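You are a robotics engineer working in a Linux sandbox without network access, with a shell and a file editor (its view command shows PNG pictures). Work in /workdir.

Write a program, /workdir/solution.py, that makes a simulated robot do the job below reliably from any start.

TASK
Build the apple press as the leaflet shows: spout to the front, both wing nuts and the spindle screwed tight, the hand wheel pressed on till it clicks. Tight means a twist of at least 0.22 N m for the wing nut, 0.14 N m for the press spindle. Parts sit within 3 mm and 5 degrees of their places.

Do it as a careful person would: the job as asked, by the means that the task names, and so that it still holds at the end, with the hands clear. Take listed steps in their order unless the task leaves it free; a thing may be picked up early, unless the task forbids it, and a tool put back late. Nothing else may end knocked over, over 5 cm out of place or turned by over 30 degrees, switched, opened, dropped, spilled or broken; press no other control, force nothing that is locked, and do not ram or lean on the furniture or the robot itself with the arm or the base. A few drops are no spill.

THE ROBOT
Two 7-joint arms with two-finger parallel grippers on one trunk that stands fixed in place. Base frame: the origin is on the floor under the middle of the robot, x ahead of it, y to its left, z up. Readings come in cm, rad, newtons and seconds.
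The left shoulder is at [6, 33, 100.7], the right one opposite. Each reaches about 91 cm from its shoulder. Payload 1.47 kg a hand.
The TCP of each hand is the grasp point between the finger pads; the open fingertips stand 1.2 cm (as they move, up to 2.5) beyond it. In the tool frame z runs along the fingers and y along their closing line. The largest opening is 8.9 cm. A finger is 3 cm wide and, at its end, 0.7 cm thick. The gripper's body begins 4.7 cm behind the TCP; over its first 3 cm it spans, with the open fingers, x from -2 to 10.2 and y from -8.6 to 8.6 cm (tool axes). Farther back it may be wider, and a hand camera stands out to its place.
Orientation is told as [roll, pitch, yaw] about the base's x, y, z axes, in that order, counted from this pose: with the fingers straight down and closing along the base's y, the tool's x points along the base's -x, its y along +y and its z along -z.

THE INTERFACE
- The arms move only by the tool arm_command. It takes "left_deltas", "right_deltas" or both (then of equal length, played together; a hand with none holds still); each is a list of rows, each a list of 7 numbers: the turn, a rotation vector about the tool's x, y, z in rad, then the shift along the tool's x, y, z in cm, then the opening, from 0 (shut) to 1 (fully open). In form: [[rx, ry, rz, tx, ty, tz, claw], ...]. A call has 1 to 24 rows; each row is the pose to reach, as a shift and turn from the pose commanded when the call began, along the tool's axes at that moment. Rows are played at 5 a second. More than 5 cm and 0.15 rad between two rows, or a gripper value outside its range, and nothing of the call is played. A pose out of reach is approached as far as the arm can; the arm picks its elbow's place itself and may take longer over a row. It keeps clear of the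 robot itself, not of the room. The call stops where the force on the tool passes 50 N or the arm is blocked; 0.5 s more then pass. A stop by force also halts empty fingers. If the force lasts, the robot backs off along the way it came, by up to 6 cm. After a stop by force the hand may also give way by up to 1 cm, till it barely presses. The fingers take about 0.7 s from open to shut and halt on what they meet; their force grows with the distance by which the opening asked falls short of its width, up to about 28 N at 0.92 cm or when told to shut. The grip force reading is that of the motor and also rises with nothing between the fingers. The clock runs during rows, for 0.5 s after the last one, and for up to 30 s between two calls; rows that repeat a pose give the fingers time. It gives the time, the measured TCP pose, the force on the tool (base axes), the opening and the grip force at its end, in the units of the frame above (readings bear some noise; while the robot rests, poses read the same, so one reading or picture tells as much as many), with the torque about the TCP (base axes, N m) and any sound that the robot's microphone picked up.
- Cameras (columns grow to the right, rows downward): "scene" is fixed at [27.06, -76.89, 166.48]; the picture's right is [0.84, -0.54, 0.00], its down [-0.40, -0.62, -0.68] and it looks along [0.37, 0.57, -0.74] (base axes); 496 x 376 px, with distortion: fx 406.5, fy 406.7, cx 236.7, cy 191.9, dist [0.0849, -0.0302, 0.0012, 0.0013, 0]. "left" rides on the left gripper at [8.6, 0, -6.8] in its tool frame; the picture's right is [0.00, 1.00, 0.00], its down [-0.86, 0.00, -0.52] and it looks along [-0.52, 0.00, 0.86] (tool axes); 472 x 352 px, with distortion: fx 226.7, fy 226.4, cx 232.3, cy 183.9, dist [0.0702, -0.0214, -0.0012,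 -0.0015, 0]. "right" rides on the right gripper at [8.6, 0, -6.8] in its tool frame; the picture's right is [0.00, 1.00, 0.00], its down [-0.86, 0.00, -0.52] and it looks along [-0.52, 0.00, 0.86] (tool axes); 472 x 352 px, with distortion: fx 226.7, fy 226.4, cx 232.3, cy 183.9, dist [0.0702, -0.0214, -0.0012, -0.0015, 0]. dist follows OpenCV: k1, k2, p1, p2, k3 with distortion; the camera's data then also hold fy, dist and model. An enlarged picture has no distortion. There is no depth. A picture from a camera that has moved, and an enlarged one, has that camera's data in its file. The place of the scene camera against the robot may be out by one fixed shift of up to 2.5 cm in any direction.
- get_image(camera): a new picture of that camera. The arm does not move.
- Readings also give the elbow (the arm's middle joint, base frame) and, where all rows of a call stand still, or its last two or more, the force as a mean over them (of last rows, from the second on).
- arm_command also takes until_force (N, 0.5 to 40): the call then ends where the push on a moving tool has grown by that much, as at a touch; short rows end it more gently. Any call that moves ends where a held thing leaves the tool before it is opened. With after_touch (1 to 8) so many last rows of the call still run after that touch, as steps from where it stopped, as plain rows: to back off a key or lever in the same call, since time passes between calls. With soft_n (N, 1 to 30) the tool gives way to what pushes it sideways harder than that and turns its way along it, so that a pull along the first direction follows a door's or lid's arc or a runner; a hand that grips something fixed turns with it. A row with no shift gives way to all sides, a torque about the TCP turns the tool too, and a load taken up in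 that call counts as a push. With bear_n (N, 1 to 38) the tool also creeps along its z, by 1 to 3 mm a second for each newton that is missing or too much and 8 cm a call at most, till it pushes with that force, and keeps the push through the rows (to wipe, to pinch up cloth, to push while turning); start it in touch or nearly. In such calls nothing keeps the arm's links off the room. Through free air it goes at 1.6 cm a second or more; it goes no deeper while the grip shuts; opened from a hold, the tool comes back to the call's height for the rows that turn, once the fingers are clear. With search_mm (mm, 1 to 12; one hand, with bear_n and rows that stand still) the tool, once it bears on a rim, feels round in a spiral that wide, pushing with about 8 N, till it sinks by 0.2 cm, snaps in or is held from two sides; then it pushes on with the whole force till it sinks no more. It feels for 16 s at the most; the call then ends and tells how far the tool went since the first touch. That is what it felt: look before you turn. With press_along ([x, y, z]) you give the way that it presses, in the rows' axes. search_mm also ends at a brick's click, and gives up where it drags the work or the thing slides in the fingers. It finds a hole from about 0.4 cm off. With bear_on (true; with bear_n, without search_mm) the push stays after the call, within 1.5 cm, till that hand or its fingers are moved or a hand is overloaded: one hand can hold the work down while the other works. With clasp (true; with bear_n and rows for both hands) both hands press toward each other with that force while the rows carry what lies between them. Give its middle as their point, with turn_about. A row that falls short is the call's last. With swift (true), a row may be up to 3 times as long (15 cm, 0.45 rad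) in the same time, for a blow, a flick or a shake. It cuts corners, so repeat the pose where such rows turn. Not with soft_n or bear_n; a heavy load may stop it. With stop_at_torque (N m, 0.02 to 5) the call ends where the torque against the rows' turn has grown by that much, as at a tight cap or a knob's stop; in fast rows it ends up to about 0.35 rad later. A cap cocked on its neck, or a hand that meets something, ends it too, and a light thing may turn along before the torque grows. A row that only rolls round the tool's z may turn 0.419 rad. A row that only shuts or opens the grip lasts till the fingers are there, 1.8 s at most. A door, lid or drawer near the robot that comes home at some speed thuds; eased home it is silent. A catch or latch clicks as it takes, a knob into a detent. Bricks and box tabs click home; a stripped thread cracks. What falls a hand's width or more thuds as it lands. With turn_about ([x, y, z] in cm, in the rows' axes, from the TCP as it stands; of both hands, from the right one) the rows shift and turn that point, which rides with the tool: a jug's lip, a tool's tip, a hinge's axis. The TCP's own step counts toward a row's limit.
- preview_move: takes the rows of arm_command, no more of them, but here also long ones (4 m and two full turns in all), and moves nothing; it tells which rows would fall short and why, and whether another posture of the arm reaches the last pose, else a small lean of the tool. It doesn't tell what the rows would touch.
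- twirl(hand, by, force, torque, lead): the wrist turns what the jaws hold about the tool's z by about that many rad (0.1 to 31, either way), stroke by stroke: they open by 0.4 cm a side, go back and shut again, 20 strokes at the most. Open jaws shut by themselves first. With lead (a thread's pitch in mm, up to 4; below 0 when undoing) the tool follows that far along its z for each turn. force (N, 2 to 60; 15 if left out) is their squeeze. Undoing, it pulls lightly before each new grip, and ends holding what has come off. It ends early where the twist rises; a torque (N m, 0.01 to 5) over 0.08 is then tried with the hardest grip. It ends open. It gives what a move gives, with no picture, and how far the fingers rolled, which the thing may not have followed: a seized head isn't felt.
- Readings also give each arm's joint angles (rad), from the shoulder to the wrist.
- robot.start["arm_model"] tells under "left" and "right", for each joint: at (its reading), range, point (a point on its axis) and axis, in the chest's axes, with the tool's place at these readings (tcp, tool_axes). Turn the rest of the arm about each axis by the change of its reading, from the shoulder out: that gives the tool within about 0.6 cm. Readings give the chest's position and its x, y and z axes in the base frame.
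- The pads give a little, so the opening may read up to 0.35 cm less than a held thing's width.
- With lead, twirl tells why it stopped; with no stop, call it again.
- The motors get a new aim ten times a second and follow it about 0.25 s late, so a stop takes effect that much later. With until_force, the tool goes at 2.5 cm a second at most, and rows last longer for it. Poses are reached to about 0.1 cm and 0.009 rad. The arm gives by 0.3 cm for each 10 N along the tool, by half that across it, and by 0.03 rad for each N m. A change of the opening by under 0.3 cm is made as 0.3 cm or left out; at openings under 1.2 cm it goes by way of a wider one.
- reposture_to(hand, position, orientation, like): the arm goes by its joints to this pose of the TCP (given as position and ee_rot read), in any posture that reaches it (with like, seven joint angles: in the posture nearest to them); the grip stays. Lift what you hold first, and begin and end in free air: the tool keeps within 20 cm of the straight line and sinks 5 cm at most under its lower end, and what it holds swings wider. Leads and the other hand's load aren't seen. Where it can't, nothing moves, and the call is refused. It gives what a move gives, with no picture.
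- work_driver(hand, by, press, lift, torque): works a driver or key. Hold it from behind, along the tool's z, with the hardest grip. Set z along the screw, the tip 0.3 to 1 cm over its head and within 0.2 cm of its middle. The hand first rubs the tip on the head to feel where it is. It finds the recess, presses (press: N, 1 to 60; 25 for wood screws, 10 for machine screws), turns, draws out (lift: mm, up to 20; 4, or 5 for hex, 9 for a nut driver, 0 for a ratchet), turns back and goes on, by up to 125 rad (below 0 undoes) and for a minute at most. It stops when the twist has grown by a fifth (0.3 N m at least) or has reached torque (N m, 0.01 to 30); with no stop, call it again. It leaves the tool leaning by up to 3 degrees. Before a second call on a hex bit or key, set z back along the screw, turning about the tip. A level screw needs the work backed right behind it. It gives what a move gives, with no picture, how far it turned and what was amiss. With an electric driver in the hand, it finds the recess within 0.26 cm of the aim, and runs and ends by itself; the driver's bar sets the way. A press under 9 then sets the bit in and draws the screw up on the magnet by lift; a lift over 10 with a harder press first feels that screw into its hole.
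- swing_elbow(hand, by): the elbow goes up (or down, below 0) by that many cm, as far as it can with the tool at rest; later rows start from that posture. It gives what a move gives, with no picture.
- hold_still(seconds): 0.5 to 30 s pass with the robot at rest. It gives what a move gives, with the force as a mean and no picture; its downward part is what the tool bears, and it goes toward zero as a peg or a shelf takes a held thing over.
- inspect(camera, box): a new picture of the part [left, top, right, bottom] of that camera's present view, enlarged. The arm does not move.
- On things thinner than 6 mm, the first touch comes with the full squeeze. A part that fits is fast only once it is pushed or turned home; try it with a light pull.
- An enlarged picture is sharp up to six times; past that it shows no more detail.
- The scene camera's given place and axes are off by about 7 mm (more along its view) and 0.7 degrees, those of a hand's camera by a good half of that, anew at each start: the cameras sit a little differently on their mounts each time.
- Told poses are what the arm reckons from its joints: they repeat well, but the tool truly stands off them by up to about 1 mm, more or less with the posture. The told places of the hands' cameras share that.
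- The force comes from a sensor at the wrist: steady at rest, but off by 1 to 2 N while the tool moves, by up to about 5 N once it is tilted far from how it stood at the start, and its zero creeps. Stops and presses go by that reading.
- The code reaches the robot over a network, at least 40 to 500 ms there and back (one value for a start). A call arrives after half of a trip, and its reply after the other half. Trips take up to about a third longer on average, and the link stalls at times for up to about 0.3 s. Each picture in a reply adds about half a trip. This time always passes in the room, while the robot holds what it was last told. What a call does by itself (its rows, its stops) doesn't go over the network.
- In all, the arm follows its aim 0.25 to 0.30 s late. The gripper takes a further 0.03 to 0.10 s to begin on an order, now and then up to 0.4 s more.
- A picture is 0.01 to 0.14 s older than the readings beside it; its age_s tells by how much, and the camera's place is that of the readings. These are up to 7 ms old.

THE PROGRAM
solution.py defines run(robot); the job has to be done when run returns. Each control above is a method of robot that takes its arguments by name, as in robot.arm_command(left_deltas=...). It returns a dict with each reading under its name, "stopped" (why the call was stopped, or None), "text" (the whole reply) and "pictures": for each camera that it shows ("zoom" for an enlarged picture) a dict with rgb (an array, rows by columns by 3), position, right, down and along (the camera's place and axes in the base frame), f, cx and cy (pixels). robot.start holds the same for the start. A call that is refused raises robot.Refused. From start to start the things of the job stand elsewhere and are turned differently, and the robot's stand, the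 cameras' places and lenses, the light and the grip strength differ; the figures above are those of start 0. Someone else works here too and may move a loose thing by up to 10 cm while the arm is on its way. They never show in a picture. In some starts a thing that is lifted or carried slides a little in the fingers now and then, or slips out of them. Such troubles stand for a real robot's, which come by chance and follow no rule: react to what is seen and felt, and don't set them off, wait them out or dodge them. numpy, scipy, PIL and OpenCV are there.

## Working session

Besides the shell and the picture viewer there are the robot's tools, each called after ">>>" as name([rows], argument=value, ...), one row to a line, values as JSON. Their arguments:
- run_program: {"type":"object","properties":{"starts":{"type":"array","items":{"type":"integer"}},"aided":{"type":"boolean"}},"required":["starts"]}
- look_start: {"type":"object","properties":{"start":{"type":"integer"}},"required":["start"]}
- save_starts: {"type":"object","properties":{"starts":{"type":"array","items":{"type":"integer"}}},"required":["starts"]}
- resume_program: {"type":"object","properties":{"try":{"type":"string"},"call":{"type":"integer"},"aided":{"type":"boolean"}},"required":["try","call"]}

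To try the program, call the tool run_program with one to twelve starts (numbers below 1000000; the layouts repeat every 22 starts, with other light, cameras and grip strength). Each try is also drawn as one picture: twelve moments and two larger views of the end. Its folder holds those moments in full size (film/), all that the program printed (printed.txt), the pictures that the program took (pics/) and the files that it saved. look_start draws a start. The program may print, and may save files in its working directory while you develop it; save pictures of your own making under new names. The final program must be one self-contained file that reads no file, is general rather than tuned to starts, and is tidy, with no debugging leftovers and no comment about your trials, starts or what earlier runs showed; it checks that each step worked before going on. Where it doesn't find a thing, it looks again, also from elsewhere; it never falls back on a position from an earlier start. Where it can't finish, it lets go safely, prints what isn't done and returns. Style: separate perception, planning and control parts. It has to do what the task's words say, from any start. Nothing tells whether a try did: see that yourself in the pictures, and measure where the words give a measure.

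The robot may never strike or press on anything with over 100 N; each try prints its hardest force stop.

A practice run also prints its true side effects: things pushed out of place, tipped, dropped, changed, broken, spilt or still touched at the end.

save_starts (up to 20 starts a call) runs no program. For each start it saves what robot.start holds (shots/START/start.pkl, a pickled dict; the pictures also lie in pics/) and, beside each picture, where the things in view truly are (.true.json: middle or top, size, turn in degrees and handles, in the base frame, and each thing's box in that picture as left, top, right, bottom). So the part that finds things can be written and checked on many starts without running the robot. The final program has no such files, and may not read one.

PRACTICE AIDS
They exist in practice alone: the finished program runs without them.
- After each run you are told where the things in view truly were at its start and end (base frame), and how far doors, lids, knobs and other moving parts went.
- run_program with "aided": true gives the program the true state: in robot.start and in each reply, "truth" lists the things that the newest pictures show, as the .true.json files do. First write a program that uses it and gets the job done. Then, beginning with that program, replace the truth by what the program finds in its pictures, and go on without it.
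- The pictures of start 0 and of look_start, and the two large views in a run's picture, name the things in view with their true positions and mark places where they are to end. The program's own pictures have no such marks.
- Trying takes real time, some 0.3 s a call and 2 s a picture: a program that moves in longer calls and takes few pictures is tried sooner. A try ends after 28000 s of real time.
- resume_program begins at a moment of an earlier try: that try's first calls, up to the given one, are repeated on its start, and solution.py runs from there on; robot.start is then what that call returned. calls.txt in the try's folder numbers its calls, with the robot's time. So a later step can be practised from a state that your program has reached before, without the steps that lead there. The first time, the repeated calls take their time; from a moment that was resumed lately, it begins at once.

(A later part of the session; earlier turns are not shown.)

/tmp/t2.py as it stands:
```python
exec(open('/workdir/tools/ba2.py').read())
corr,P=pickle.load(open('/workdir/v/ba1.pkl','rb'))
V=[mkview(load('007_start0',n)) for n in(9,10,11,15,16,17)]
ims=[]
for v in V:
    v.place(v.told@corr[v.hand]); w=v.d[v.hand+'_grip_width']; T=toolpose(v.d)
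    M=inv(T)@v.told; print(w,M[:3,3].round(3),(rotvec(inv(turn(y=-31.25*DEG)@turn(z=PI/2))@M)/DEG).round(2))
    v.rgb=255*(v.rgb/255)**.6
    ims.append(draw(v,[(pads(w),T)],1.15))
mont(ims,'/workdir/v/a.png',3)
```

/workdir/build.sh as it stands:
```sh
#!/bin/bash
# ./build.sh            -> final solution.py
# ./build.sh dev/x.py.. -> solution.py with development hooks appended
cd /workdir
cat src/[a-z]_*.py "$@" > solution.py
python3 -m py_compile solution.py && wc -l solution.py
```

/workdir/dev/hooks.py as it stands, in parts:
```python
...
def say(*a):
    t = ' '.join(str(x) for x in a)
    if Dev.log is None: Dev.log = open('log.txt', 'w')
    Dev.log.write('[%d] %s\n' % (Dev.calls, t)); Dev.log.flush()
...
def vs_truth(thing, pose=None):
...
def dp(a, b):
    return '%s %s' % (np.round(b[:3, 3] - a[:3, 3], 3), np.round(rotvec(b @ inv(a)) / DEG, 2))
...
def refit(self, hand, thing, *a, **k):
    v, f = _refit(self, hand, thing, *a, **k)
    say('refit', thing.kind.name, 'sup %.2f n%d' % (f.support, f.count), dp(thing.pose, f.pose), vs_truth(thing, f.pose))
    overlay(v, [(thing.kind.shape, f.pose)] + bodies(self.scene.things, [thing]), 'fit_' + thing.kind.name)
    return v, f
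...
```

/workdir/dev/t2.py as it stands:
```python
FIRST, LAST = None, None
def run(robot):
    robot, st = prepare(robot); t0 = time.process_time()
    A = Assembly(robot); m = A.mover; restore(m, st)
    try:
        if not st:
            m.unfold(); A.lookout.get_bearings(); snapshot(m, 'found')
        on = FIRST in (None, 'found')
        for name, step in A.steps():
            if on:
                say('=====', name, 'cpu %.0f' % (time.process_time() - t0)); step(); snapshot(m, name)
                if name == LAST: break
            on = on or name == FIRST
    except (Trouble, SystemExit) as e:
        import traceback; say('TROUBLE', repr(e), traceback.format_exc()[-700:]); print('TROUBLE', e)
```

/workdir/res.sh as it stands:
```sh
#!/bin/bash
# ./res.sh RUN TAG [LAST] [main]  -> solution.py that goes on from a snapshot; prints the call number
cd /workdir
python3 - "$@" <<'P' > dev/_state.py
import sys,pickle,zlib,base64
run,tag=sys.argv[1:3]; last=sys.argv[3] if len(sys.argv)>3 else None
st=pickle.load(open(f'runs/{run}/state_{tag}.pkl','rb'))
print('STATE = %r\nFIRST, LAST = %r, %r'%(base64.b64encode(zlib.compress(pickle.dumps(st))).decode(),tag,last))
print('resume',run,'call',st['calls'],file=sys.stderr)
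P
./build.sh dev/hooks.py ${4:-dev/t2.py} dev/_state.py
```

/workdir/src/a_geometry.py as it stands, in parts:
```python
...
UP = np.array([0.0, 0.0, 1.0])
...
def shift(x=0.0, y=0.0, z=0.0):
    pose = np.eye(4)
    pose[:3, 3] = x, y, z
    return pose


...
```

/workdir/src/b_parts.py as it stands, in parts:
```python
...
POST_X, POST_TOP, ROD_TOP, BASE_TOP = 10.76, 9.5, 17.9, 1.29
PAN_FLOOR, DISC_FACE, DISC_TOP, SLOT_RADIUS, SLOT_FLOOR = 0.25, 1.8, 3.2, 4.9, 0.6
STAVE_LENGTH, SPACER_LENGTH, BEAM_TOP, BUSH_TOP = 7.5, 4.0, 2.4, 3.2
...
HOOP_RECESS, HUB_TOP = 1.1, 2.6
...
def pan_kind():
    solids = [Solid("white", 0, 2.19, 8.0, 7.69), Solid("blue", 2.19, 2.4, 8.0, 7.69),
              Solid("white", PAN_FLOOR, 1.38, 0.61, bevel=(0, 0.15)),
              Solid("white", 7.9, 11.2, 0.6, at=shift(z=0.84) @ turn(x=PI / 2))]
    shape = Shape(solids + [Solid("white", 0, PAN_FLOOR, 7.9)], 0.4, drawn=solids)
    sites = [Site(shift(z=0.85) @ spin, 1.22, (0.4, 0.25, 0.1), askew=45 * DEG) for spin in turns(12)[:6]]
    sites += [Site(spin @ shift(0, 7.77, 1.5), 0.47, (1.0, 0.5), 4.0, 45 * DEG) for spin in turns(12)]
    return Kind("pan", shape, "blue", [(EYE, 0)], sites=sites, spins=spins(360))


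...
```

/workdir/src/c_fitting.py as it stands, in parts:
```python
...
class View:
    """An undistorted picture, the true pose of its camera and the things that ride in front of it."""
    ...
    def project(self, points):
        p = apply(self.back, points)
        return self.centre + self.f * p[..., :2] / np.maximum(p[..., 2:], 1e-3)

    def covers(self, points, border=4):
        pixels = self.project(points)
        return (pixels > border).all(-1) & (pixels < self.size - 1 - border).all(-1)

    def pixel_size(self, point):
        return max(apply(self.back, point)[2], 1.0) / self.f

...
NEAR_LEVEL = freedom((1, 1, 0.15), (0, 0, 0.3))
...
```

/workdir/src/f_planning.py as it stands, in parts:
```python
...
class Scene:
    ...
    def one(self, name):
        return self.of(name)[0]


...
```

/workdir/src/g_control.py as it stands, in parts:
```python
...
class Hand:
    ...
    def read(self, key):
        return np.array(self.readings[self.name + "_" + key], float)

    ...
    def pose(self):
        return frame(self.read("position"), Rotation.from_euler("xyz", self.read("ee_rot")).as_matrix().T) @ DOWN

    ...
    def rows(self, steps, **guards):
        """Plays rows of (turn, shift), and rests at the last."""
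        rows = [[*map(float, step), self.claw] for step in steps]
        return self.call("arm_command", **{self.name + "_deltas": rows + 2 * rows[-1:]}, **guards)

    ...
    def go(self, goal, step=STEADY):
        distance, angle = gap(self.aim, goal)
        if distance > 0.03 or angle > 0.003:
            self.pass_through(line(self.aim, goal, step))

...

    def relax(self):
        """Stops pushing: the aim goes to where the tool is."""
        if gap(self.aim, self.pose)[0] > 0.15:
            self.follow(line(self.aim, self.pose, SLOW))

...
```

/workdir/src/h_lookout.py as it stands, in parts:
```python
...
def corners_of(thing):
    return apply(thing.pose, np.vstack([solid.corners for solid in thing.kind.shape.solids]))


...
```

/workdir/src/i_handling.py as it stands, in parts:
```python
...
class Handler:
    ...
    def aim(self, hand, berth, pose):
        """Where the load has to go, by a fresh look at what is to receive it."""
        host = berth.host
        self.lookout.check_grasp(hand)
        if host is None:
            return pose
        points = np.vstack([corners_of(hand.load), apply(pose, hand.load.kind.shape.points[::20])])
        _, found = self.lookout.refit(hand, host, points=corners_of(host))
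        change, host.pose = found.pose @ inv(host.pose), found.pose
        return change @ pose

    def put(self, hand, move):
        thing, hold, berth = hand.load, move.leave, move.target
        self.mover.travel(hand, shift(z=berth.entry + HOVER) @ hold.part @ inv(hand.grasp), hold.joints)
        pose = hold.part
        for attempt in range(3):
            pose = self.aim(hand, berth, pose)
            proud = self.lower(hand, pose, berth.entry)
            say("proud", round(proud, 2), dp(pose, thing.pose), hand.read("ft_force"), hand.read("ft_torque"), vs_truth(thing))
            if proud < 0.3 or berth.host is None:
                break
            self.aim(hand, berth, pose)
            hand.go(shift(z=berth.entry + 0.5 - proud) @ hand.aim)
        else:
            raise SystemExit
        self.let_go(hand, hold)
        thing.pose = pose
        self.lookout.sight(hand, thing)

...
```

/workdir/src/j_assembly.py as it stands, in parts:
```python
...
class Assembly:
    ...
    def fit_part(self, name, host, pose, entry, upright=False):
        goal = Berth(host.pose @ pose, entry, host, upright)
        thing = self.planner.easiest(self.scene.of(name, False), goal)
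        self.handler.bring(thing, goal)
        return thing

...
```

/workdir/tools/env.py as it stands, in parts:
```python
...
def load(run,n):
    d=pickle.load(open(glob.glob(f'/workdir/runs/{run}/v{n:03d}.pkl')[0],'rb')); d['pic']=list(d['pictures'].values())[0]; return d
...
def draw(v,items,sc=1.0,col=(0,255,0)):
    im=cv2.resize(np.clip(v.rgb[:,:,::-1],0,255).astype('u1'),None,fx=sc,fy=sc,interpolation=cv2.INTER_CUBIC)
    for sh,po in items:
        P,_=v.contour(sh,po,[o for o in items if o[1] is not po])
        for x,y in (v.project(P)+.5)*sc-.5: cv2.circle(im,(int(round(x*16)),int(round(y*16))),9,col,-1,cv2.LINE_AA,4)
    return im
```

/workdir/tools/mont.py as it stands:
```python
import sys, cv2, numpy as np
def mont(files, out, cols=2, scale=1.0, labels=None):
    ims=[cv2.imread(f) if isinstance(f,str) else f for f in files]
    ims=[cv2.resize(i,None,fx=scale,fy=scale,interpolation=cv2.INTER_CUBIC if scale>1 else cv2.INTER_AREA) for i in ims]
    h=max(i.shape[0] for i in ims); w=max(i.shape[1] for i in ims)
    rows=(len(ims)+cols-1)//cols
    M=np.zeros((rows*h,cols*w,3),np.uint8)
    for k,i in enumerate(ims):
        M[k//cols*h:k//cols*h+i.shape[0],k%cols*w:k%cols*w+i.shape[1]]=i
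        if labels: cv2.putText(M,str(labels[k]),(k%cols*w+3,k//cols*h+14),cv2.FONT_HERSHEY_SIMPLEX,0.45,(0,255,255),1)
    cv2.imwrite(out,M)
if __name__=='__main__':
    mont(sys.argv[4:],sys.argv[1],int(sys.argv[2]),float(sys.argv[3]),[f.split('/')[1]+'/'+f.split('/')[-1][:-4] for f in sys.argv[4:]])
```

>>> resume_program(try="009_start4", call=116, aided=true)

```text
start 4: the program ran to its end; ended at 607 s after 111 calls; force stops 0; side effects: none; picture: runs/014_start4/film.png
truly, at the start (base frame, cm): apple press base middle [72.5, -18.5, 82.9], turned 0.0 degrees; juice pan middle [82.3, 7.8, 75.2], turned -96.0 degrees; basket disc middle [79.3, -40.0, 75.6], turned -84.0 degrees; basket stave middle [57.0, 19.8, 78.3], turned -97.0 degrees; basket stave middle [56.5, 15.2, 78.3], turned -97.0 degrees; basket stave middle [55.9, 10.6, 78.3], turned -97.0 degrees; basket stave middle [55.4, 6.1, 78.3], turned -97.0 degrees; basket stave middle [63.4, 19.0, 78.3], turned -97.0 degrees; basket stave middle [62.8, 14.4, 78.3], turned -97.0 degrees; basket stave middle [62.3, 9.9, 78.3], turned -97.0 degrees; basket stave middle [61.7, 5.3, 78.3], turned -97.0 degrees; basket hoop middle [79.2, -60.4, 74.8], turned -108.0 degrees; pressing plate middle [73.3, 29.3, 77.1], turned 94.0 degrees; cross beam middle [52.8, -21.8, 75.6], turned -91.0 degrees; brass spacer middle [61.7, -39.5, 76.0], turned 14.0 degrees; brass spacer middle [65.0, -69.5, 76.0], turned -24.0 degrees
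truly, at the end (base frame, cm): apple press base middle [65.0, -18.6, 82.9], turned -53.0 degrees; juice pan middle [82.4, 7.9, 75.2], turned -96.0 degrees; basket disc middle [79.3, -40.0, 75.6], turned -84.0 degrees; basket stave middle [57.0, 19.8, 78.3], turned -97.0 degrees; basket stave middle [56.5, 15.2, 78.3], turned -97.0 degrees; basket stave middle [55.9, 10.6, 78.3], turned -97.0 degrees; basket stave middle [55.4, 6.1, 78.3], turned -97.0 degrees; basket stave middle [63.4, 19.0, 78.3], turned -97.0 degrees; basket stave middle [62.8, 14.4, 78.3], turned -97.0 degrees; basket stave middle [62.3, 9.9, 78.3], turned -97.0 degrees; basket stave middle [61.7, 5.3, 78.3], turned -97.0 degrees; basket hoop middle [79.2, -60.4, 74.8], turned -108.0 degrees; pressing plate middle [73.3, 29.3, 77.1], turned 94.0 degrees; cross beam middle [64.0, 40.0, 75.6], turned 0.0 degrees; brass spacer middle [61.7, -39.5, 76.0], turned 14.0 degrees; brass spacer middle [65.0, -69.5, 76.0], turned -24.0 degrees
TROUBLE the grip on the pan failed
```

```bash
cd /workdir && cat > lg <<'E'
#!/bin/bash
# lg RUN [from-call] [to-call]: event log without travel lines
grep -v travel /workdir/runs/$1*/log.txt | awk -v a=${2:-0} -v b=${3:-99999} '{n=$1; gsub(/[][]/,"",n); if (n+0==0 || (n+0>=a && n+0<=b)) print}' | tr -s ' ' | sed 's/\[ /[/g; s/ \]/]/g; s/(true tilt 0)//; s/arm_command //' | cut -c1-${W:-230}
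E
cat > fl <<'E'
#!/bin/bash
awk -v a=$2 -v b=$3 '{n=$1; gsub(/[][]/,"",n); if (n+0>=a && n+0<=b) print}' /workdir/runs/$1*/full.txt | tr -s ' ' | sed 's/\[ /[/g; s/, / /g; s/arm_ //' | cut -c1-190
E
chmod +x lg fl; ./lg 014 150
```

```text
[150] refit base sup 0.74 n314 [0.45 -0.635 0.] [0. 0. 2.19] err [0.12 0.02 0.07] yaw 0.2 
[160] refit base sup 0.76 n400 [-0.097 -0.031 0.] [0. 0. -0.21] err [0.02 -0.01 0.07] yaw -0.0 
[168] refit base sup 0.76 n391 [0.093 0.15 0.] [0. 0. 1.14] err [-0.04 -0.08 0.07] yaw 0.1 
[177] refit base sup 0.80 n372 [0.105 0.004 0.] [0. -0. 0.17] err [0.07 -0.08 0.07] yaw 0.3 
[185] refit base sup 0.85 n326 [-0.143 -0.372 0.] [0. 0. 2.16] err [-0. -0. 0.07] yaw -0.0 
[192] refit base sup 0.71 n401 [-0.069 0.025 0.] [-0. -0. -0.19] err [-0.07 0.02 0.07] yaw -0.2 
[200] refit base sup 0.73 n386 [0.262 0.272 0.] [0. 0. 1.73] err [-0.03 0.06 0.07] yaw -0.1 
[207] refit base sup 0.85 n270 [0.028 -0.045 0.] [-0. -0. 0.2] err [0. 0.02 0.07] yaw 0.1 
[215] refit base sup 0.87 n257 [-0.07 -0.13 0.] [0. 0. 1.03] err [0.06 -0.04 0.07] yaw 0.3 
[215] SNAPSHOT base
[215] ===== pan cpu 15
[222] refit pan sup 0.69 n475 [0.02 0.014 0.] [-0. 0. 0.51] err [-0. 0.02 0.02] yaw 0.3 
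[227] TROUBLE Trouble('the grip on the pan failed') ^^^^^^^^^^^^^^^^^^^^^^^^^^^^^^
 File "solution.py", line 2108, in fit_part
 self.handler.bring(thing, goal)
 ~~~~~~~~~~~~~~~~~~^^^^^^^^^^^^^
 File "solution.py", line 2062, in bring
 if self.carry(thing, lambda: self.planner.next_move(thing, goal)).target is goal:
 ~~~~~~~~~~^^^^^^^^^^^^^^^^^^^^^^^^^^^^^^^^^^^^^^^^^^^^^^^^^^^^
 File "solution.py", line 2056, in carry
 self.put(self.take(thing, move), move)
 ~~~~~~~~~^^^^^^^^^^^^^
 File "solution.py", line 2003, in take
 hand = self.grip(thing, move.take)
 File "solution.py", line 2000, in grip
 raise Trouble("the grip on the %s failed" % thing.kind.name)
<run_path>.Trouble: the grip on the pan failed
```

```bash
cd /workdir && sed -i "s/traceback.format_exc()\[-700:\])/[f.name + ':%d' % f.lineno for f in traceback.extract_tb(e.__traceback__)][-4:])/" dev/t2.py; ./fl 014 219 227; cp runs/014_start4/o0222*.jpg v/a.jpg
```

```text
[219] t587.8 l n24 [-0.156 0.047 0.403 27.706 19.468 22.191 0.408] -> [74.51 30.05 103.63] [-0.042 0.473 2.697] w3.63 F[0.2 0.4 0.0] T[-0.06 0.06 -0.04] g0.2
[220] t591.7 l n15 [-0.13 0.051 0.158 6.861 16.441 19.666 0.408] -> [81.63 9.33 88.69] [0.004 0.522 2.51] w3.67 F[0.0 0.5 -0.1] T[-0.06 0.03 -0.03] g0.1
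[221] t594.4 l n9 [-0. -0. -0. -3.5 -0. 6.062 0.408] -> [81.62 9.31 81.64] [0.004 0.522 2.51] w3.63 F[0.2 0.4 -0.1] T[-0.06 0.06 -0.04] g0.1
[223] t596.5 l n3 [0.004 0. -0.008 0.007 -0.021 0.004 0.408] -> [81.64 9.34 81.66] [0.004 0.522 2.518] w3.67 F[0.1 0.6 0.0] T[-0.08 0.05 -0.05] g0.1
[224] t600.8 l n17 [0. 0. 0. -0. 0.022 5. 0.408] -> [83.7 7.88 77.29] [0.004 0.522 2.518] w3.63 F[0.2 0.5 0.0] T[-0.06 0.05 -0.05] g0.1
[225] t602.7 l n3 [0. 0. 0. 0. 0. 0. 0.] -> [83.69 7.89 77.36] [0.003 0.523 2.518] w1.56 F[0.7 0.4 1.4] T[-0.07 0.06 -0.07] g28.2
[226] t604.4 l n3 [0. 0. 0. 0. 0. 0. 0.408] -> [83.65 7.87 77.34] [0.003 0.523 2.518] w3.59 F[0.2 0.5 0.1] T[-0.06 0.05 -0.04] g0.1
[227] t606.9 l n8 [0. 0. 0. 0. -0.022 -5. 0.408] -> [81.59 9.34 81.64] [0.003 0.523 2.518] w3.59 F[0.1 0.4 0.0] T[-0.05 0.04 -0.04] g0.0
```

View /workdir/v/a.jpg

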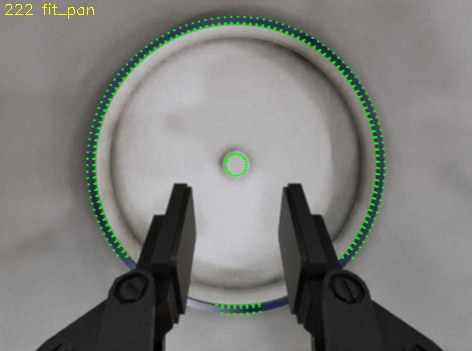

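```bash
cd /workdir && python3 - <<'E'
exec(open('/workdir/tools/env.py').read())
ims=[]
for f in sorted(glob.glob('runs/009_start4/v00*.pkl')+glob.glob('runs/009_start4/v010*.pkl')+['runs/014_start4/v0222.pkl']):
    d=pickle.load(open(f,'rb'))
    v=View(d,d['tool']@d['mount'],[],d['balance'])
    P=[p for k,p,_ in d['things'] if k=='pan'][0]
    if v.covers(P[:3,3]):
        x,y=v.project(P[:3,3]+UP*.8).astype(int); r=int(2.2/v.pixel_size(P[:3,3]))
        im=draw(v,[],1)[y-r:y+r,x-r:x+r]; ims.append(cv2.normalize(cv2.resize(im,(240,240),interpolation=cv2.INTER_CUBIC),None,0,255,cv2.NORM_MINMAX))
mont(ims,'v/a.png',3,1)
E
```

```text
(no output)
```

View /workdir/v/a.png

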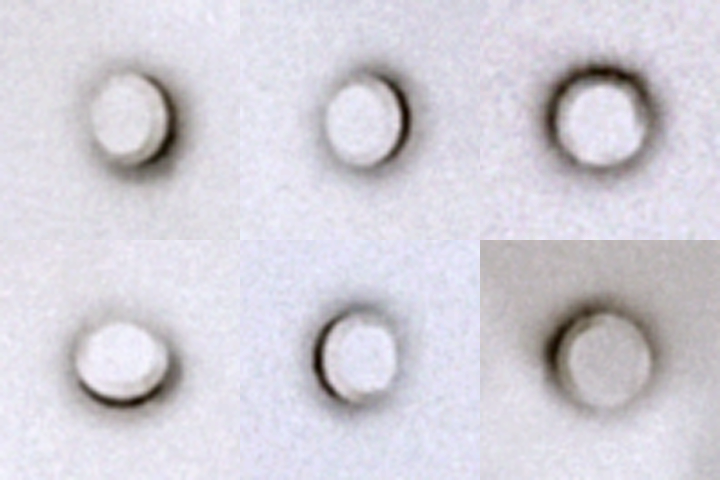

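```bash
cd /workdir && sed -i 's/Solid("white", PAN_FLOOR, 1.38, 0.61, bevel=(0, 0.15))/Solid("white", PAN_FLOOR, 1.38, 0.8, bevel=(0, 0.2))/; s/Site(shift(z=0.85) @ spin, 1.22,/Site(shift(z=0.85) @ spin, 1.6,/' src/b_parts.py && ./res.sh 014_start4 base stave1
```

```text
2250 solution.pyresume 014_start4 call 215
```

>>> resume_program(try="014_start4", call=215, aided=true)

```text
start 4: the program ran to its end; ended at 817 s after 98 calls; force stops 0; side effects: press stave is still touched; picture: runs/015_start4/film.png
truly, at the start (base frame, cm): apple press base middle [72.5, -18.5, 82.9], turned 0.0 degrees; juice pan middle [82.3, 7.8, 75.2], turned -96.0 degrees; basket disc middle [79.3, -40.0, 75.6], turned -84.0 degrees; basket stave middle [57.0, 19.8, 78.3], turned -97.0 degrees; basket stave middle [56.5, 15.2, 78.3], turned -97.0 degrees; basket stave middle [55.9, 10.6, 78.3], turned -97.0 degrees; basket stave middle [55.4, 6.1, 78.3], turned -97.0 degrees; basket stave middle [63.4, 19.0, 78.3], turned -97.0 degrees; basket stave middle [62.8, 14.4, 78.3], turned -97.0 degrees; basket stave middle [62.3, 9.9, 78.3], turned -97.0 degrees; basket stave middle [61.7, 5.3, 78.3], turned -97.0 degrees; basket hoop middle [79.2, -60.4, 74.8], turned -108.0 degrees; pressing plate middle [73.3, 29.3, 77.1], turned 94.0 degrees; cross beam middle [52.8, -21.8, 75.6], turned -91.0 degrees; brass spacer middle [61.7, -39.5, 76.0], turned 14.0 degrees; brass spacer middle [65.0, -69.5, 76.0], turned -24.0 degrees
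truly, at the end (base frame, cm): apple press base middle [65.0, -18.6, 82.9], turned -53.0 degrees; juice pan middle [63.9, -19.5, 76.5], turned -52.0 degrees; basket disc middle [65.2, -18.5, 77.3], turned -52.0 degrees; basket stave middle [57.0, 19.8, 78.3], turned -97.0 degrees; basket stave middle [70.0, -19.2, 80.0], turned -97.0 degrees; basket stave middle [60.5, -17.8, 81.6], turned 83.0 degrees; basket stave middle [55.4, 6.1, 78.3], turned -97.0 degrees; basket stave middle [63.4, 19.0, 78.3], turned -97.0 degrees; basket stave middle [62.8, 14.4, 78.3], turned -97.0 degrees; basket stave middle [62.3, 9.9, 78.3], turned -97.0 degrees; basket stave middle [61.7, 5.3, 78.3], turned -97.0 degrees; basket hoop middle [79.2, -60.4, 74.8], turned -108.0 degrees; pressing plate middle [73.3, 29.3, 77.1], turned 94.0 degrees; cross beam middle [64.0, 40.0, 75.6], turned 0.0 degrees; wing nut middle [58.2, -32.3, 75.1], turned -81.0 degrees; press spindle middle [59.7, -52.4, 75.2], turned -152.0 degrees
TROUBLE
```

```bash
cd /workdir && ./lg 015; python3 tools/mont.py v/a.png 4 0.6 $(ls runs/015*/o*.jpg | head -12)
```

```text
[215] ===== pan cpu 0
[223] refit pan sup 0.68 n480 [0.005 -0.008 0.] [0. -0. -0.12] err [-0.02 0.01 0.02] yaw -0.3 
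[227] grasp pan sup 0.75 n359 tool-frame [0.007 -0.011 0.005] [0.02 0.09 0.28] w 1.56 err [-0.07 0.03 -0.05] yaw -0.6 
[231] grasp pan sup 0.69 n360 tool-frame [0.002 -0.002 0.004] [0. 0.05 0.05] w 1.56 err [-0.05 -0.02 -0.09] yaw -0.5 
[232] refit base sup 0.62 n194 [-0.095 0.086 0.] [0. 0. 0.17] err [-0.04 0.04 0.07] yaw 0.4 
[234] {'until_force': 5.0} -> stopped in row 22 (left hand): TOUCH
[234] proud 0.03 [0.091 -0.005 0.027] [0.09 -0.07 0.08] [0.2 0. -1.3] [-0.04 0.01 -0.05] err [-0.02 -0.04 0.04] yaw -0.5 
[237] refit pan sup 0.70 n479 [0.133 0.014 0.] [-0. -0. 0.48] err [0.03 -0.03 0.01] yaw -0.1 
[237] SNAPSHOT pan
[237] ===== disc cpu 5
[247] refit disc sup 0.97 n419 [-0.024 -0.062 0.] [-0. 0. 0.04] err [-0.01 -0.07 0.02] yaw -0.3 
[252] grasp disc sup 0.95 n338 tool-frame [-0.015 -0.005 0.001] [0.03 0.04 0.09] w 3.16 err [0.04 -0.05 -0.01] yaw -0.4 
[256] grasp disc sup 0.95 n338 tool-frame [-0. 0.001 0.001] [-0.01 0.02 0.04] w 3.16 err [0.03 -0.05 0.06] yaw -0.3 
[257] refit pan sup 0.82 n352 [0.01 -0.014 0.] [-0. -0. 0.53] err [0.05 -0.05 0.01] yaw 0.4 
[259] {'until_force': 5.0} -> stopped in row 20 (right hand): TOUCH
[259] proud 0.14 [0.102 0.004 0.135] [-0.05 -0.09 -0.23] [-0.4 1.1 0.6] [-0.16 -0.03 -0.01] err [0.01 -0.05 -0.] yaw 0.2 
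[262] refit disc sup 0.64 n423 [0.015 0.026 0.] [0. 0. -0.31] err [-0.08 -0.03 -0.14] yaw 0.1 
[262] SNAPSHOT disc
[262] ===== stave2 cpu 9
[265] refit stave sup 0.89 n82 [0.015 -0.032 0.] [0. 0. 1.02] err [-0.03 -0.03 0.07] yaw 0.2 
[270] grasp stave sup 0.88 n49 tool-frame [0.012 -0.004 0.] [0.01 0.01 -0.17] w 0.82 err [-0.02 -0.03 0.03] yaw 0.4 
[274] grasp stave sup 0.95 n60 tool-frame [0.004 0.004 0.] [-0.02 0.01 0.09] w 0.82 err [-0.03 -0.04 0.07] yaw -0.2 
[275] refit disc sup 0.72 n410 [0.003 -0.07 0.] [-0. -0. 0.04] err [-0.08 -0.1 -0.14] yaw 0.2 
[277] {'until_force': 5.0} -> stopped in row 21 (right hand): TOUCH
[277] proud 0.16 [0.017 -0.017 0.16] [0.02 -0.01 -0.36] [0.4 0.5 0.] [-0.01 -0.05 0.02] err [0.01 -0. -0.03] yaw -0.2 
[280] refit stave sup 0.93 n97 [-0.006 -0.156 0.] [0. 0. -0.67] err [-0.02 -0.14 -0.09] yaw -0.5 
[280] SNAPSHOT stave2
[280] ===== stave6 cpu 14
[283] refit stave sup 1.00 n97 [0.049 -0.027 0.] [0. 0. 0.97] err [0.05 0.01 0.07] yaw 0.2 
[288] grasp stave sup 0.98 n70 tool-frame [0.005 -0.014 -0.] [0.1 0.02 -0.26] w 0.82 err [-0.02 -0.01 0.03] yaw 0.5 
[293] grasp stave sup 0.75 n63 tool-frame [0.001 0.001 -0.] [0. 0.01 0.07] w 0.82 err [-0. 0.01 0.01] yaw 0.3 
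[294] refit disc sup 0.71 n367 [0.157 0.12 0.] [0. 0. -0.37] err [0.08 0.02 -0.14] yaw -0.2 
[296] {'until_force': 5.0} -> stopped in row 10 (right hand): TOUCH
[296] proud 1.14 [0.012 -0.02 1.14] [-0.27 -0.06 0.07] [-0.6 -0.1 -0.3] [0.03 -0.08 0.01] err [0.03 0.03 0.05] yaw -0.1 
[297] grasp stave sup 0.89 n60 tool-frame [0.006 0.004 -0.] [-0.02 0.03 0.11] w 0.82 err [0.02 0.03 -0.05] yaw -0.2 
[298] refit disc sup 0.70 n353 [0.047 -0.016 0.] [0. 0. -0.12] err [0.13 0. -0.14] yaw -0.3 
[300] grasp stave sup 0.89 n59 tool-frame [-0. 0.002 -0.] [-0.02 0.01 0.01] w 0.82 err [0.05 -0.05 0.02] yaw -0.3 
[301] refit disc sup 0.66 n363 [0.016 0.012 0.] [0. 0. -0.01] err [0.14 0.02 -0.14] yaw -0.3 
[303] {'until_force': 5.0} -> stopped in row 10 (right hand): TOUCH
[303] proud 1.17 [0.009 -0.008 1.171] [-0.3 -0.02 -0.04] [-0.9 -0.2 -0.4] [0.03 -0.11 0.02] err [0.04 -0.04 -0.02] yaw -0.3 
[304] grasp stave sup 0.91 n59 tool-frame [-0.005 0.004 -0.] [-0.03 -0. 0.05] w 0.82 err [0.04 -0.04 -0.02] yaw -0.3 
[305] refit disc sup 0.73 n358 [-0.045 -0.019 0.] [0. 0. -0.06] err [0.1 -0. -0.14] yaw -0.4 
[307] grasp stave sup 0.90 n59 tool-frame [0.004 0. -0.] [-0.01 0.02 -0.06] w 0.82 err [0.08 -0.02 0.] yaw -0.2 
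[308] refit disc sup 0.68 n364 [0.043 0.021 0.] [0. 0. -0.08] err [0.14 0.02 -0.14] yaw -0.5 
[310] {'until_force': 5.0} -> stopped in row 9 (right hand): TOUCH
[310] proud 1.19 [0.021 -0.035 1.191] [-0.32 0.02 0.04] [-0.9 -0.4 -0.4] [0.05 -0.03 0.01] err [0.1 -0.04 0.] yaw -0.2 
[311] grasp stave sup 0.90 n59 tool-frame [0.001 0.004 -0.] [-0.03 0.01 0.05] w 0.82 err [-0. -0.04 0.] yaw -0.3 
[312] refit disc sup 0.71 n360 [0.001 -0.042 0.] [-0. -0. 0.04] err [0.14 -0.02 -0.14] yaw -0.4 
[313] TROUBLE SystemExit() ['fit_part:2108', 'bring:2062', 'carry:2056', 'put:2049']
```

View /workdir/v/a.png

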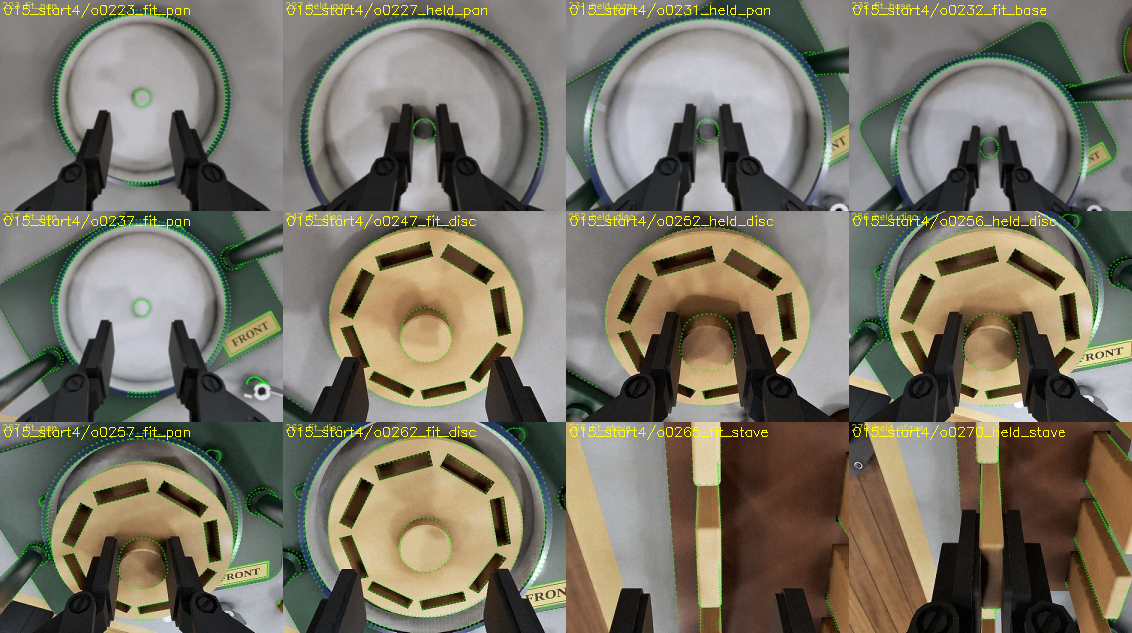

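```bash
cd /workdir && python3 - <<'E'
p='/workdir/src/b_parts.py'; s=open(p).read()
s=s.replace("SLOT_FLOOR = 0.25, 1.8","SLOT_FLOOR = 0.4, 1.8"); open(p,'w').write(s)
p='/workdir/src/g_control.py'; s=open(p).read()
s=s.replace('''    def relax(self):''','''    def seek(self, force, width):
        """Bears down, and feels round in a spiral (mm wide) till the load sinks in."""
        self.rows([np.zeros(6)], bear_n=force, search_mm=width, press_along=(-self.aim[2, :3]).tolist())
        self.aim = self.pose

    def relax(self):''')
open(p,'w').write(s)
p='/workdir/src/i_handling.py'; s=open(p).read()
old=s[s.index("            if proud < 0.3 or berth.host is None:"):s.index("            hand.go(shift(z=berth.entry + 0.5 - proud)")]
new='''            if proud > 0.3 and berth.host:
                hand.seek(8.0, 3)
                proud = thing.pose[2, 3] - pose[2, 3]
                say("after search", round(proud, 2), dp(pose, thing.pose), hand.read("ft_force"), hand.read("ft_torque"), vs_truth(thing))
            if proud < 0.3 or berth.host is None:
                break
            self.aim(hand, berth, pose)
'''
s=s.replace(old,new)
s=s.replace("_, found = self.lookout.refit(hand, host, points=corners_of(host))","_, found = self.lookout.refit(hand, host, NEAR_LEVEL, points=corners_of(host))")
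open(p,'w').write(s)
p='/workdir/src/j_assembly.py'; s=open(p).read()
s+='''        yield "hoop", lambda: self.fit_part("hoop", one("disc"), shift(z=SLOT_FLOOR + STAVE_LENGTH - HOOP_RECESS), HOOP_RECESS)
        yield "plate", lambda: self.fit_part("plate", one("hoop"), shift(z=DISC_TOP - SLOT_FLOOR - STAVE_LENGTH + HOOP_RECESS), 5.5)
        for side in (-1, 1):
            yield "spacer%d" % side, lambda: self.fit_part("spacer", one("base"), shift(side * POST_X, 0, POST_TOP), ROD_TOP - POST_TOP)
        yield "beam", lambda: self.fit_part("beam", one("base"), shift(z=POST_TOP + SPACER_LENGTH), ROD_TOP - POST_TOP - SPACER_LENGTH)
'''
open(p,'w').write(s)
E
./res.sh 015_start4 pan beam
```

```text
2264 solution.pyresume 015_start4 call 237
```

>>> resume_program(try="015_start4", call=237, aided=true)

```text
start 4: the program ran to its end; ended at 1509 s after 301 calls; force stops 0; side effects: none; picture: runs/016_start4/film.png
truly, at the start (base frame, cm): apple press base middle [72.5, -18.5, 82.9], turned 0.0 degrees; juice pan middle [82.3, 7.8, 75.2], turned -96.0 degrees; basket disc middle [79.3, -40.0, 75.6], turned -84.0 degrees; basket stave middle [57.0, 19.8, 78.3], turned -97.0 degrees; basket stave middle [56.5, 15.2, 78.3], turned -97.0 degrees; basket stave middle [55.9, 10.6, 78.3], turned -97.0 degrees; basket stave middle [55.4, 6.1, 78.3], turned -97.0 degrees; basket stave middle [63.4, 19.0, 78.3], turned -97.0 degrees; basket stave middle [62.8, 14.4, 78.3], turned -97.0 degrees; basket stave middle [62.3, 9.9, 78.3], turned -97.0 degrees; basket stave middle [61.7, 5.3, 78.3], turned -97.0 degrees; basket hoop middle [79.2, -60.4, 74.8], turned -108.0 degrees; pressing plate middle [73.3, 29.3, 77.1], turned 94.0 degrees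; cross beam middle [52.8, -21.8, 75.6], turned -91.0 degrees; brass spacer middle [61.7, -39.5, 76.0], turned 14.0 degrees; brass spacer middle [65.0, -69.5, 76.0], turned -24.0 degrees
truly, at the end (base frame, cm): apple press base middle [65.0, -18.6, 82.9], turned -53.0 degrees; juice pan middle [63.9, -19.5, 76.5], turned -52.0 degrees; basket disc middle [65.2, -18.6, 77.3], turned -52.0 degrees; basket stave middle [68.1, -22.2, 80.1], turned -142.0 degrees; basket stave middle [69.9, -19.1, 80.1], turned -97.0 degrees; basket stave middle [60.2, -18.0, 80.1], turned 83.0 degrees; basket stave middle [69.1, -15.6, 80.0], turned 128.0 degrees; basket stave middle [65.8, -13.7, 80.0], turned 173.0 degrees; basket stave middle [62.1, -14.7, 80.1], turned -141.0 degrees; basket stave middle [64.7, -23.3, 80.1], turned 174.0 degrees; basket stave middle [61.4, -21.6, 80.0], turned 129.0 degrees; basket hoop middle [65.0, -18.1, 83.2], turned 173.0 degrees; pressing plate middle [64.9, -18.5, 82.0], turned 73.0 degrees; cross beam middle [65.0, -18.6, 89.1], turned -53.0 degrees; brass spacer middle [71.6, -27.2, 85.5], turned 19.0 degrees; brass spacer middle [58.5, -10.0, 85.5], turned 22.0 degrees
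```

```bash
cd /workdir && ./lg 016 | grep -v -e 'grasp stave' -e 'refit stave' -e SNAP -e TOUCH
```

```text
[237] ===== disc cpu 0
[247] refit disc sup 0.96 n421 [-0.054 -0.027 0.] [0. -0. -0.04] err [-0.04 -0.03 0.02] yaw -0.4 
[252] grasp disc sup 0.95 n336 tool-frame [0.007 -0.006 -0.001] [0.03 0.02 0.1] w 3.16 err [0.04 -0.09 0.05] yaw -0.5 
[256] grasp disc sup 0.95 n336 tool-frame [0.003 0.001 -0.001] [-0.01 0.01 0.02] w 3.16 err [-0. -0.02 0.] yaw -0.0 
[257] refit pan sup 0.81 n338 [0.032 -0.033 0.056] [-0. -0. 0.91] err [0.08 -0.08 0.07] yaw 0.8 
[259] proud -0.05 [0.058 -0.031 -0.053] [-0. 0.09 -0.1] [-0.9 0.5 1.2] [-0.15 -0.04 -0.02] err [-0.01 -0.01 0.02] yaw -0.3 
[262] refit disc sup 0.92 n422 [0.059 -0.009 0.] [0. 0. -0.24] err [-0.01 0.02 0.07] yaw -0.4 
[262] ===== stave2 cpu 4
[275] refit disc sup 0.94 n370 [-0.002 -0.026 -0.071] [0. 0. -0.04] err [-0.02 -0.01 -0.] yaw -0.5 
[277] proud 0.04 [0.028 0.006 0.045] [-0.07 0.12 0.2] [-0.4 0.3 0.3] [0. -0.08 0.01] err [-0.01 -0.05 -0.01] yaw -0.3 
[280] ===== stave6 cpu 10
[293] refit disc sup 0.94 n345 [0.011 0.013 0.018] [0. 0. -0.02] err [-0. 0. 0.01] yaw -0.5 
[295] proud 0.01 [0.018 -0.054 0.008] [0.01 -0.14 0.21] [-0.9 -0.2 -0.3] [0.04 -0.13 0.02] err [0.04 -0. -0.03] yaw -0.3 
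[298] ===== stave1 cpu 19
[312] refit disc sup 0.94 n293 [-0.003 -0.02 -0.03] [-0. -0. 0.06] err [-0.01 -0.02 -0.02] yaw -0.4 
[314] proud -0.02 [0.04 -0.049 -0.024] [-0.11 -0.03 -0.05] [0.3 0.2 0.5] [-0.02 0.06 0.01] err [-0.01 -0.09 0.01] yaw 0.5 
[317] ===== stave3 cpu 28
[331] refit disc sup 0.91 n276 [0.071 0.005 0.034] [0. 0. -0.1] err [0.06 -0.01 0.02] yaw -0.5 
[333] proud 0.02 [0.013 0.017 0.023] [0.07 0.04 -0.09] [-0.1 0.1 0.] [0.01 -0.08 0.02] err [0.01 -0.05 -0.01] yaw 0.4 
[336] ===== stave5 cpu 35
[349] refit disc sup 0.86 n267 [-0.04 0.017 -0.006] [0. 0. -0.01] err [0.02 0. 0.01] yaw 0.5 
[351] proud 0.01 [0.012 -0.042 0.006] [0.03 0.02 0.18] [0.1 0.5 0.6] [-0.05 0. 0.] err [-0.01 -0. 0.07] yaw -0.3 
[354] ===== stave7 cpu 44
[368] refit disc sup 0.90 n262 [0.013 0.003 -0.01] [0. 0. -0.16] err [0.04 0.01 0.] yaw 0.3 
[370] proud -0.01 [0.016 0.012 -0.01] [0.22 -0.11 -0.16] [0. -0.1 -0.5] [0.06 -0.03 0.01] err [0. -0.03 -0.06] yaw 0.2 
[373] ===== stave0 cpu 52
[386] refit disc sup 0.84 n223 [-0.005 0.002 -0.006] [-0. -0. 0.01] err [0.03 0.01 -0.] yaw 0.3 
[388] proud 0.0 [0.028 0.04 0.002] [0.14 0.06 -0.] [-0.4 0.2 0.2] [-0.01 -0.08 0.01] err [-0.01 -0.03 -0.05] yaw 0.3 
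[391] ===== stave4 cpu 58
[403] refit disc sup 0.74 n195 [0.012 0.012 -0.015] [-0. -0. 0.05] err [0.04 0.02 -0.02] yaw 0.4 
[405] proud 0.08 [0.008 -0.001 0.084] [0. -0.02 0.16] [0. 0.4 0.4] [-0.04 -0.02 -0.01] err [0.02 -0.01 0.02] yaw 0.5 
[408] ===== hoop cpu 63
[412] refit hoop sup 0.67 n171 [-0.16 0.024 0.] [0. 0. 0.54] err [-0.04 0. 0.02] yaw 0.2 
[417] grasp hoop sup 0.76 n152 tool-frame [0.37 0.021 -0.198] [-0.01 -5.17 0.15] w 1.6 err [0.36 -0.09 0.16] yaw 0.0 
[422] grasp hoop sup 0.75 n152 tool-frame [0.001 -0.013 0.007] [0.01 -0.05 -0.09] w 1.6 err [0.02 -0.3 0.22] yaw 0.5 (true tilt 5)
[423] refit disc sup 0.60 n139 [0.016 -0.005 0.008] [-0. -0. 0.2] err [0.06 0.02 -0.01] yaw 0.6 
[425] proud 0.4 [0.034 0.039 0.397] [-0.11 0.02 -0.07] [-0.3 -0.1 0.3] [0.08 -0.03 0.01] err [-0.01 -0.34 0.19] yaw 0.5 (true tilt 5)
[426] {'bear_n': 8.0, 'search_mm': 3, 'press_along': [-0.09099579110700594, 0.00012670687347951726, 0.9958512689885858]} -> the right tool went since the first touch: [0.2, 0.08, -0.07]
[426] after search 0.32 [0.409 0.045 0.322] [-0.31 -0.25 1.16] [-1.2 1.3 7.5] [-0.16 0. -0.05] err [-0.03 -0.33 0.11] yaw -0.3 (true tilt 6)
[427] grasp hoop sup 0.76 n152 tool-frame [0. 0.004 -0.026] [0. 0.18 0.03] w 1.6 err [-0.04 -0.33 0.14] yaw -0.3 (true tilt 6)
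[428] refit disc sup 0.66 n139 [-0.028 -0.005 -0.005] [0. 0. -0.01] err [0.03 0.01 -0.02] yaw 0.6 
[430] grasp hoop sup 0.75 n152 tool-frame [0.002 -0.002 -0.007] [0. 0.05 -0.01] w 1.6 err [-0.01 -0.35 0.17] yaw -0.1 (true tilt 6)
[431] refit disc sup 0.68 n136 [0.023 0.013 0.001] [-0. -0. 0.12] err [0.05 0.02 -0.01] yaw 0.7 
[433] proud 0.34 [-0.08 0.019 0.339] [-0. -0.11 -0.37] [-0.4 -0.3 0.9] [0.12 -0.12 0.02] err [0. -0.35 0.23] yaw 0.3 (true tilt 5)
[434] {'bear_n': 8.0, 'search_mm': 3, 'press_along': [-0.08710154738663106, 5.5225947180520656e-05, 0.996199436555224]} -> the right tool went since the first touch: [-0.2, -0.16, -0.03]
[434] after search 0.28 [-0.431 -0.059 0.276] [-0.13 -0.21 -1.79] [0.2 1.1 7.9] [-0.2 0.07 0.01] err [-0.05 -0.33 0.07] yaw -0.1 (true tilt 6)
[437] refit hoop sup 0.84 n173 [-0.348 0.231 0.] [0. 0. -2.02] err [0.03 -0.04 0.29] yaw -0.3 
[437] ===== plate cpu 75
[445] refit plate sup 0.87 n305 [-0.018 -0.029 0.] [-0. 0. -0.35] err [-0.05 -0.01 0.02] yaw 86.0 
[450] grasp plate sup 0.82 n259 tool-frame [0.036 -0.008 0.003] [0.01 0.02 0.11] w 3.2 err [0.02 -0. 0.03] yaw 85.9 
[454] grasp plate sup 0.79 n259 tool-frame [0.012 -0.003 0.001] [0.01 -0.02 0.07] w 3.2 err [-0. -0.01 0.09] yaw 86.7 
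[455] refit hoop sup 0.73 n189 [-0.05 0.031 -0.047] [-0. -0. 0.53] err [-0.01 -0.01 0.24] yaw 0.2 
[457] proud 5.01 [0.031 -0.034 5.006] [0.06 -0.34 0.13] [0.4 0.5 0.3] [-0.06 0.09 -0.03] err [-0. -0.05 0.05] yaw 86.3 
[458] {'bear_n': 8.0, 'search_mm': 3, 'press_along': [-0.38575960563791395, 0.0031520534475207923, 0.9225939470954335]} -> the left tool went since the first touch: [-0.23, 0.02, -0.14]
[458] after search 4.84 [-0.124 0.04 4.843] [0.34 -1.27 -0.57] [2.9 0. 6.5] [0.16 -0.17 -0.16] err [0.09 0.01 -0.01] yaw 85.6 (true tilt 2)
[459] grasp plate sup 0.81 n265 tool-frame [-0.163 -0.058 -0.077] [0.15 -2.68 1.43] w 3.2 err [0.07 0.05 -0.01] yaw 84.4 (true tilt 2)
[460] refit hoop sup 0.75 n215 [0.053 0.232 -0.046] [-0. -0. 0.52] err [0.04 0.02 0.2] yaw 0.7 
[462] grasp plate sup 0.81 n264 tool-frame [-0.001 0.003 -0.001] [0. -0.01 0.07] w 3.2 err [0.06 0.01 0.02] yaw 84.4 (true tilt 3)
[463] refit hoop sup 0.80 n223 [0.019 -0.064 -0.016] [0. 0. -0.48] err [0.06 -0.04 0.18] yaw 0.3 
[466] proud 0.11 [-0.015 -0.118 0.108] [-0.33 0. 0.5] [0.7 0.3 0.5] [-0.03 0.07 -0.05] err [-0.01 0.03 0.04] yaw 84.2 
[469] refit plate sup 0.79 n264 [-0.05 -0.122 0.] [0. 0. -0.19] err [-0.05 0.01 -0.07] yaw 83.5 
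[469] ===== spacer-1 cpu 82
[477] refit spacer sup 0.99 n181 [-0.046 -0.043 0.] [0. 0. -0.89] err [-0.03 -0.05 0.02] yaw -7.1 
[482] grasp spacer sup 0.98 n134 tool-frame [-0.01 0.002 -0.002] [-0.03 0.05 0.01] w 2.15 err [-0.01 -0.08 0.05] yaw -7.1 
[487] grasp spacer sup 0.97 n134 tool-frame [-0.001 -0.004 -0.001] [0.01 0.01 0.] w 2.15 err [0.03 -0.01 0.02] yaw -6.8 
[488] refit base sup 0.77 n381 [0.068 0.023 0.053] [0. 0. -0.17] err [0.03 0.07 0.12] yaw 0.3 
[491] proud 0.13 [0.089 -0.005 0.13] [0.21 -0.11 -0.03] [-0.1 0.2 -0.7] [-0.01 -0.01 0.] err [0.1 0.02 0.] yaw -2.8 (true tilt 1)
[494] refit spacer sup 0.92 n167 [-0.015 -0.004 0.] [0. 0. -0.94] err [0. 0.03 0.07] yaw -0.7 
[494] ===== spacer1 cpu 95
[498] refit spacer sup 0.96 n180 [-0.023 0.003 0.] [-0. -0. 0.26] err [0.06 -0.05 0.02] yaw -13.7 
[503] grasp spacer sup 0.97 n178 tool-frame [-0.024 0.001 -0.001] [0.02 0.07 0.07] w 2.18 err [0.04 -0.04 0.03] yaw -13.8 
[507] grasp spacer sup 0.94 n178 tool-frame [0.001 -0.001 -0.001] [0.02 0.05 0.06] w 2.18 err [-0. -0.02 0.1] yaw -14.0 
[508] refit base sup 0.77 n435 [0.034 -0.064 -0.017] [0. 0. 0.06] err [0.06 0. 0.11] yaw 0.3 
[510] proud 8.11 [0.037 -0.043 8.114] [0.06 -0.05 -0.42] [0.2 0. -0.5] [0.02 0.1 0.01] err [0.02 -0. 0.07] yaw -14.1 
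[511] after search 0.23 [0.055 -0.042 0.234] [0.08 -0.17 -0.42] [0.7 0.5 -0.2] [-0.05 0.12 0.] err [0.04 0. -0.01] yaw -13.1 
[514] refit spacer sup 0.96 n165 [0.026 -0.047 0.] [-0. -0. 1.29] err [0.01 -0. 0.06] yaw -10.4 
[514] ===== beam cpu 100
[521] refit beam sup 0.78 n243 [0.033 -0.016 0.] [0. 0. -0.06] err [0.06 0.02 0.02] yaw -0.1 
[526] grasp beam sup 0.83 n157 tool-frame [-0.018 -0.002 0.] [-0. 0.06 -0.06] w 3.39 err [-0. -0.02 -0.01] yaw -0.0 
[531] grasp beam sup 0.88 n158 tool-frame [-0.007 -0.002 0.] [0. 0.05 -0.03] w 3.39 err [-0. -0.03 -0.05] yaw 0.3 
[532] refit base sup 0.70 n233 [0.003 -0.027 -0.047] [0. 0. 0.02] err [0.07 -0.02 0.06] yaw 0.3 
[535] proud 0.01 [-0.023 -0.037 0.011] [-0.26 -0.02 -0.13] [0.6 1.3 -0.8] [0.26 0.27 -0.12] err [0.04 -0.05 0.02] yaw 0.2 
[538] refit beam sup 0.85 n227 [-0.049 -0.049 0.] [-0. 0. -0.1] err [0.02 -0.07 0.01] yaw 0.2 
```

```bash
cd /workdir
python3 tools/mont.py v/a.png 3 0.85 runs/016_start4/o0412* runs/016_start4/o0417* runs/016_start4/o0427* runs/016_start4/o0437* runs/016_start4/o0460* runs/016_start4/o0469*
```

```text
(no output)
```

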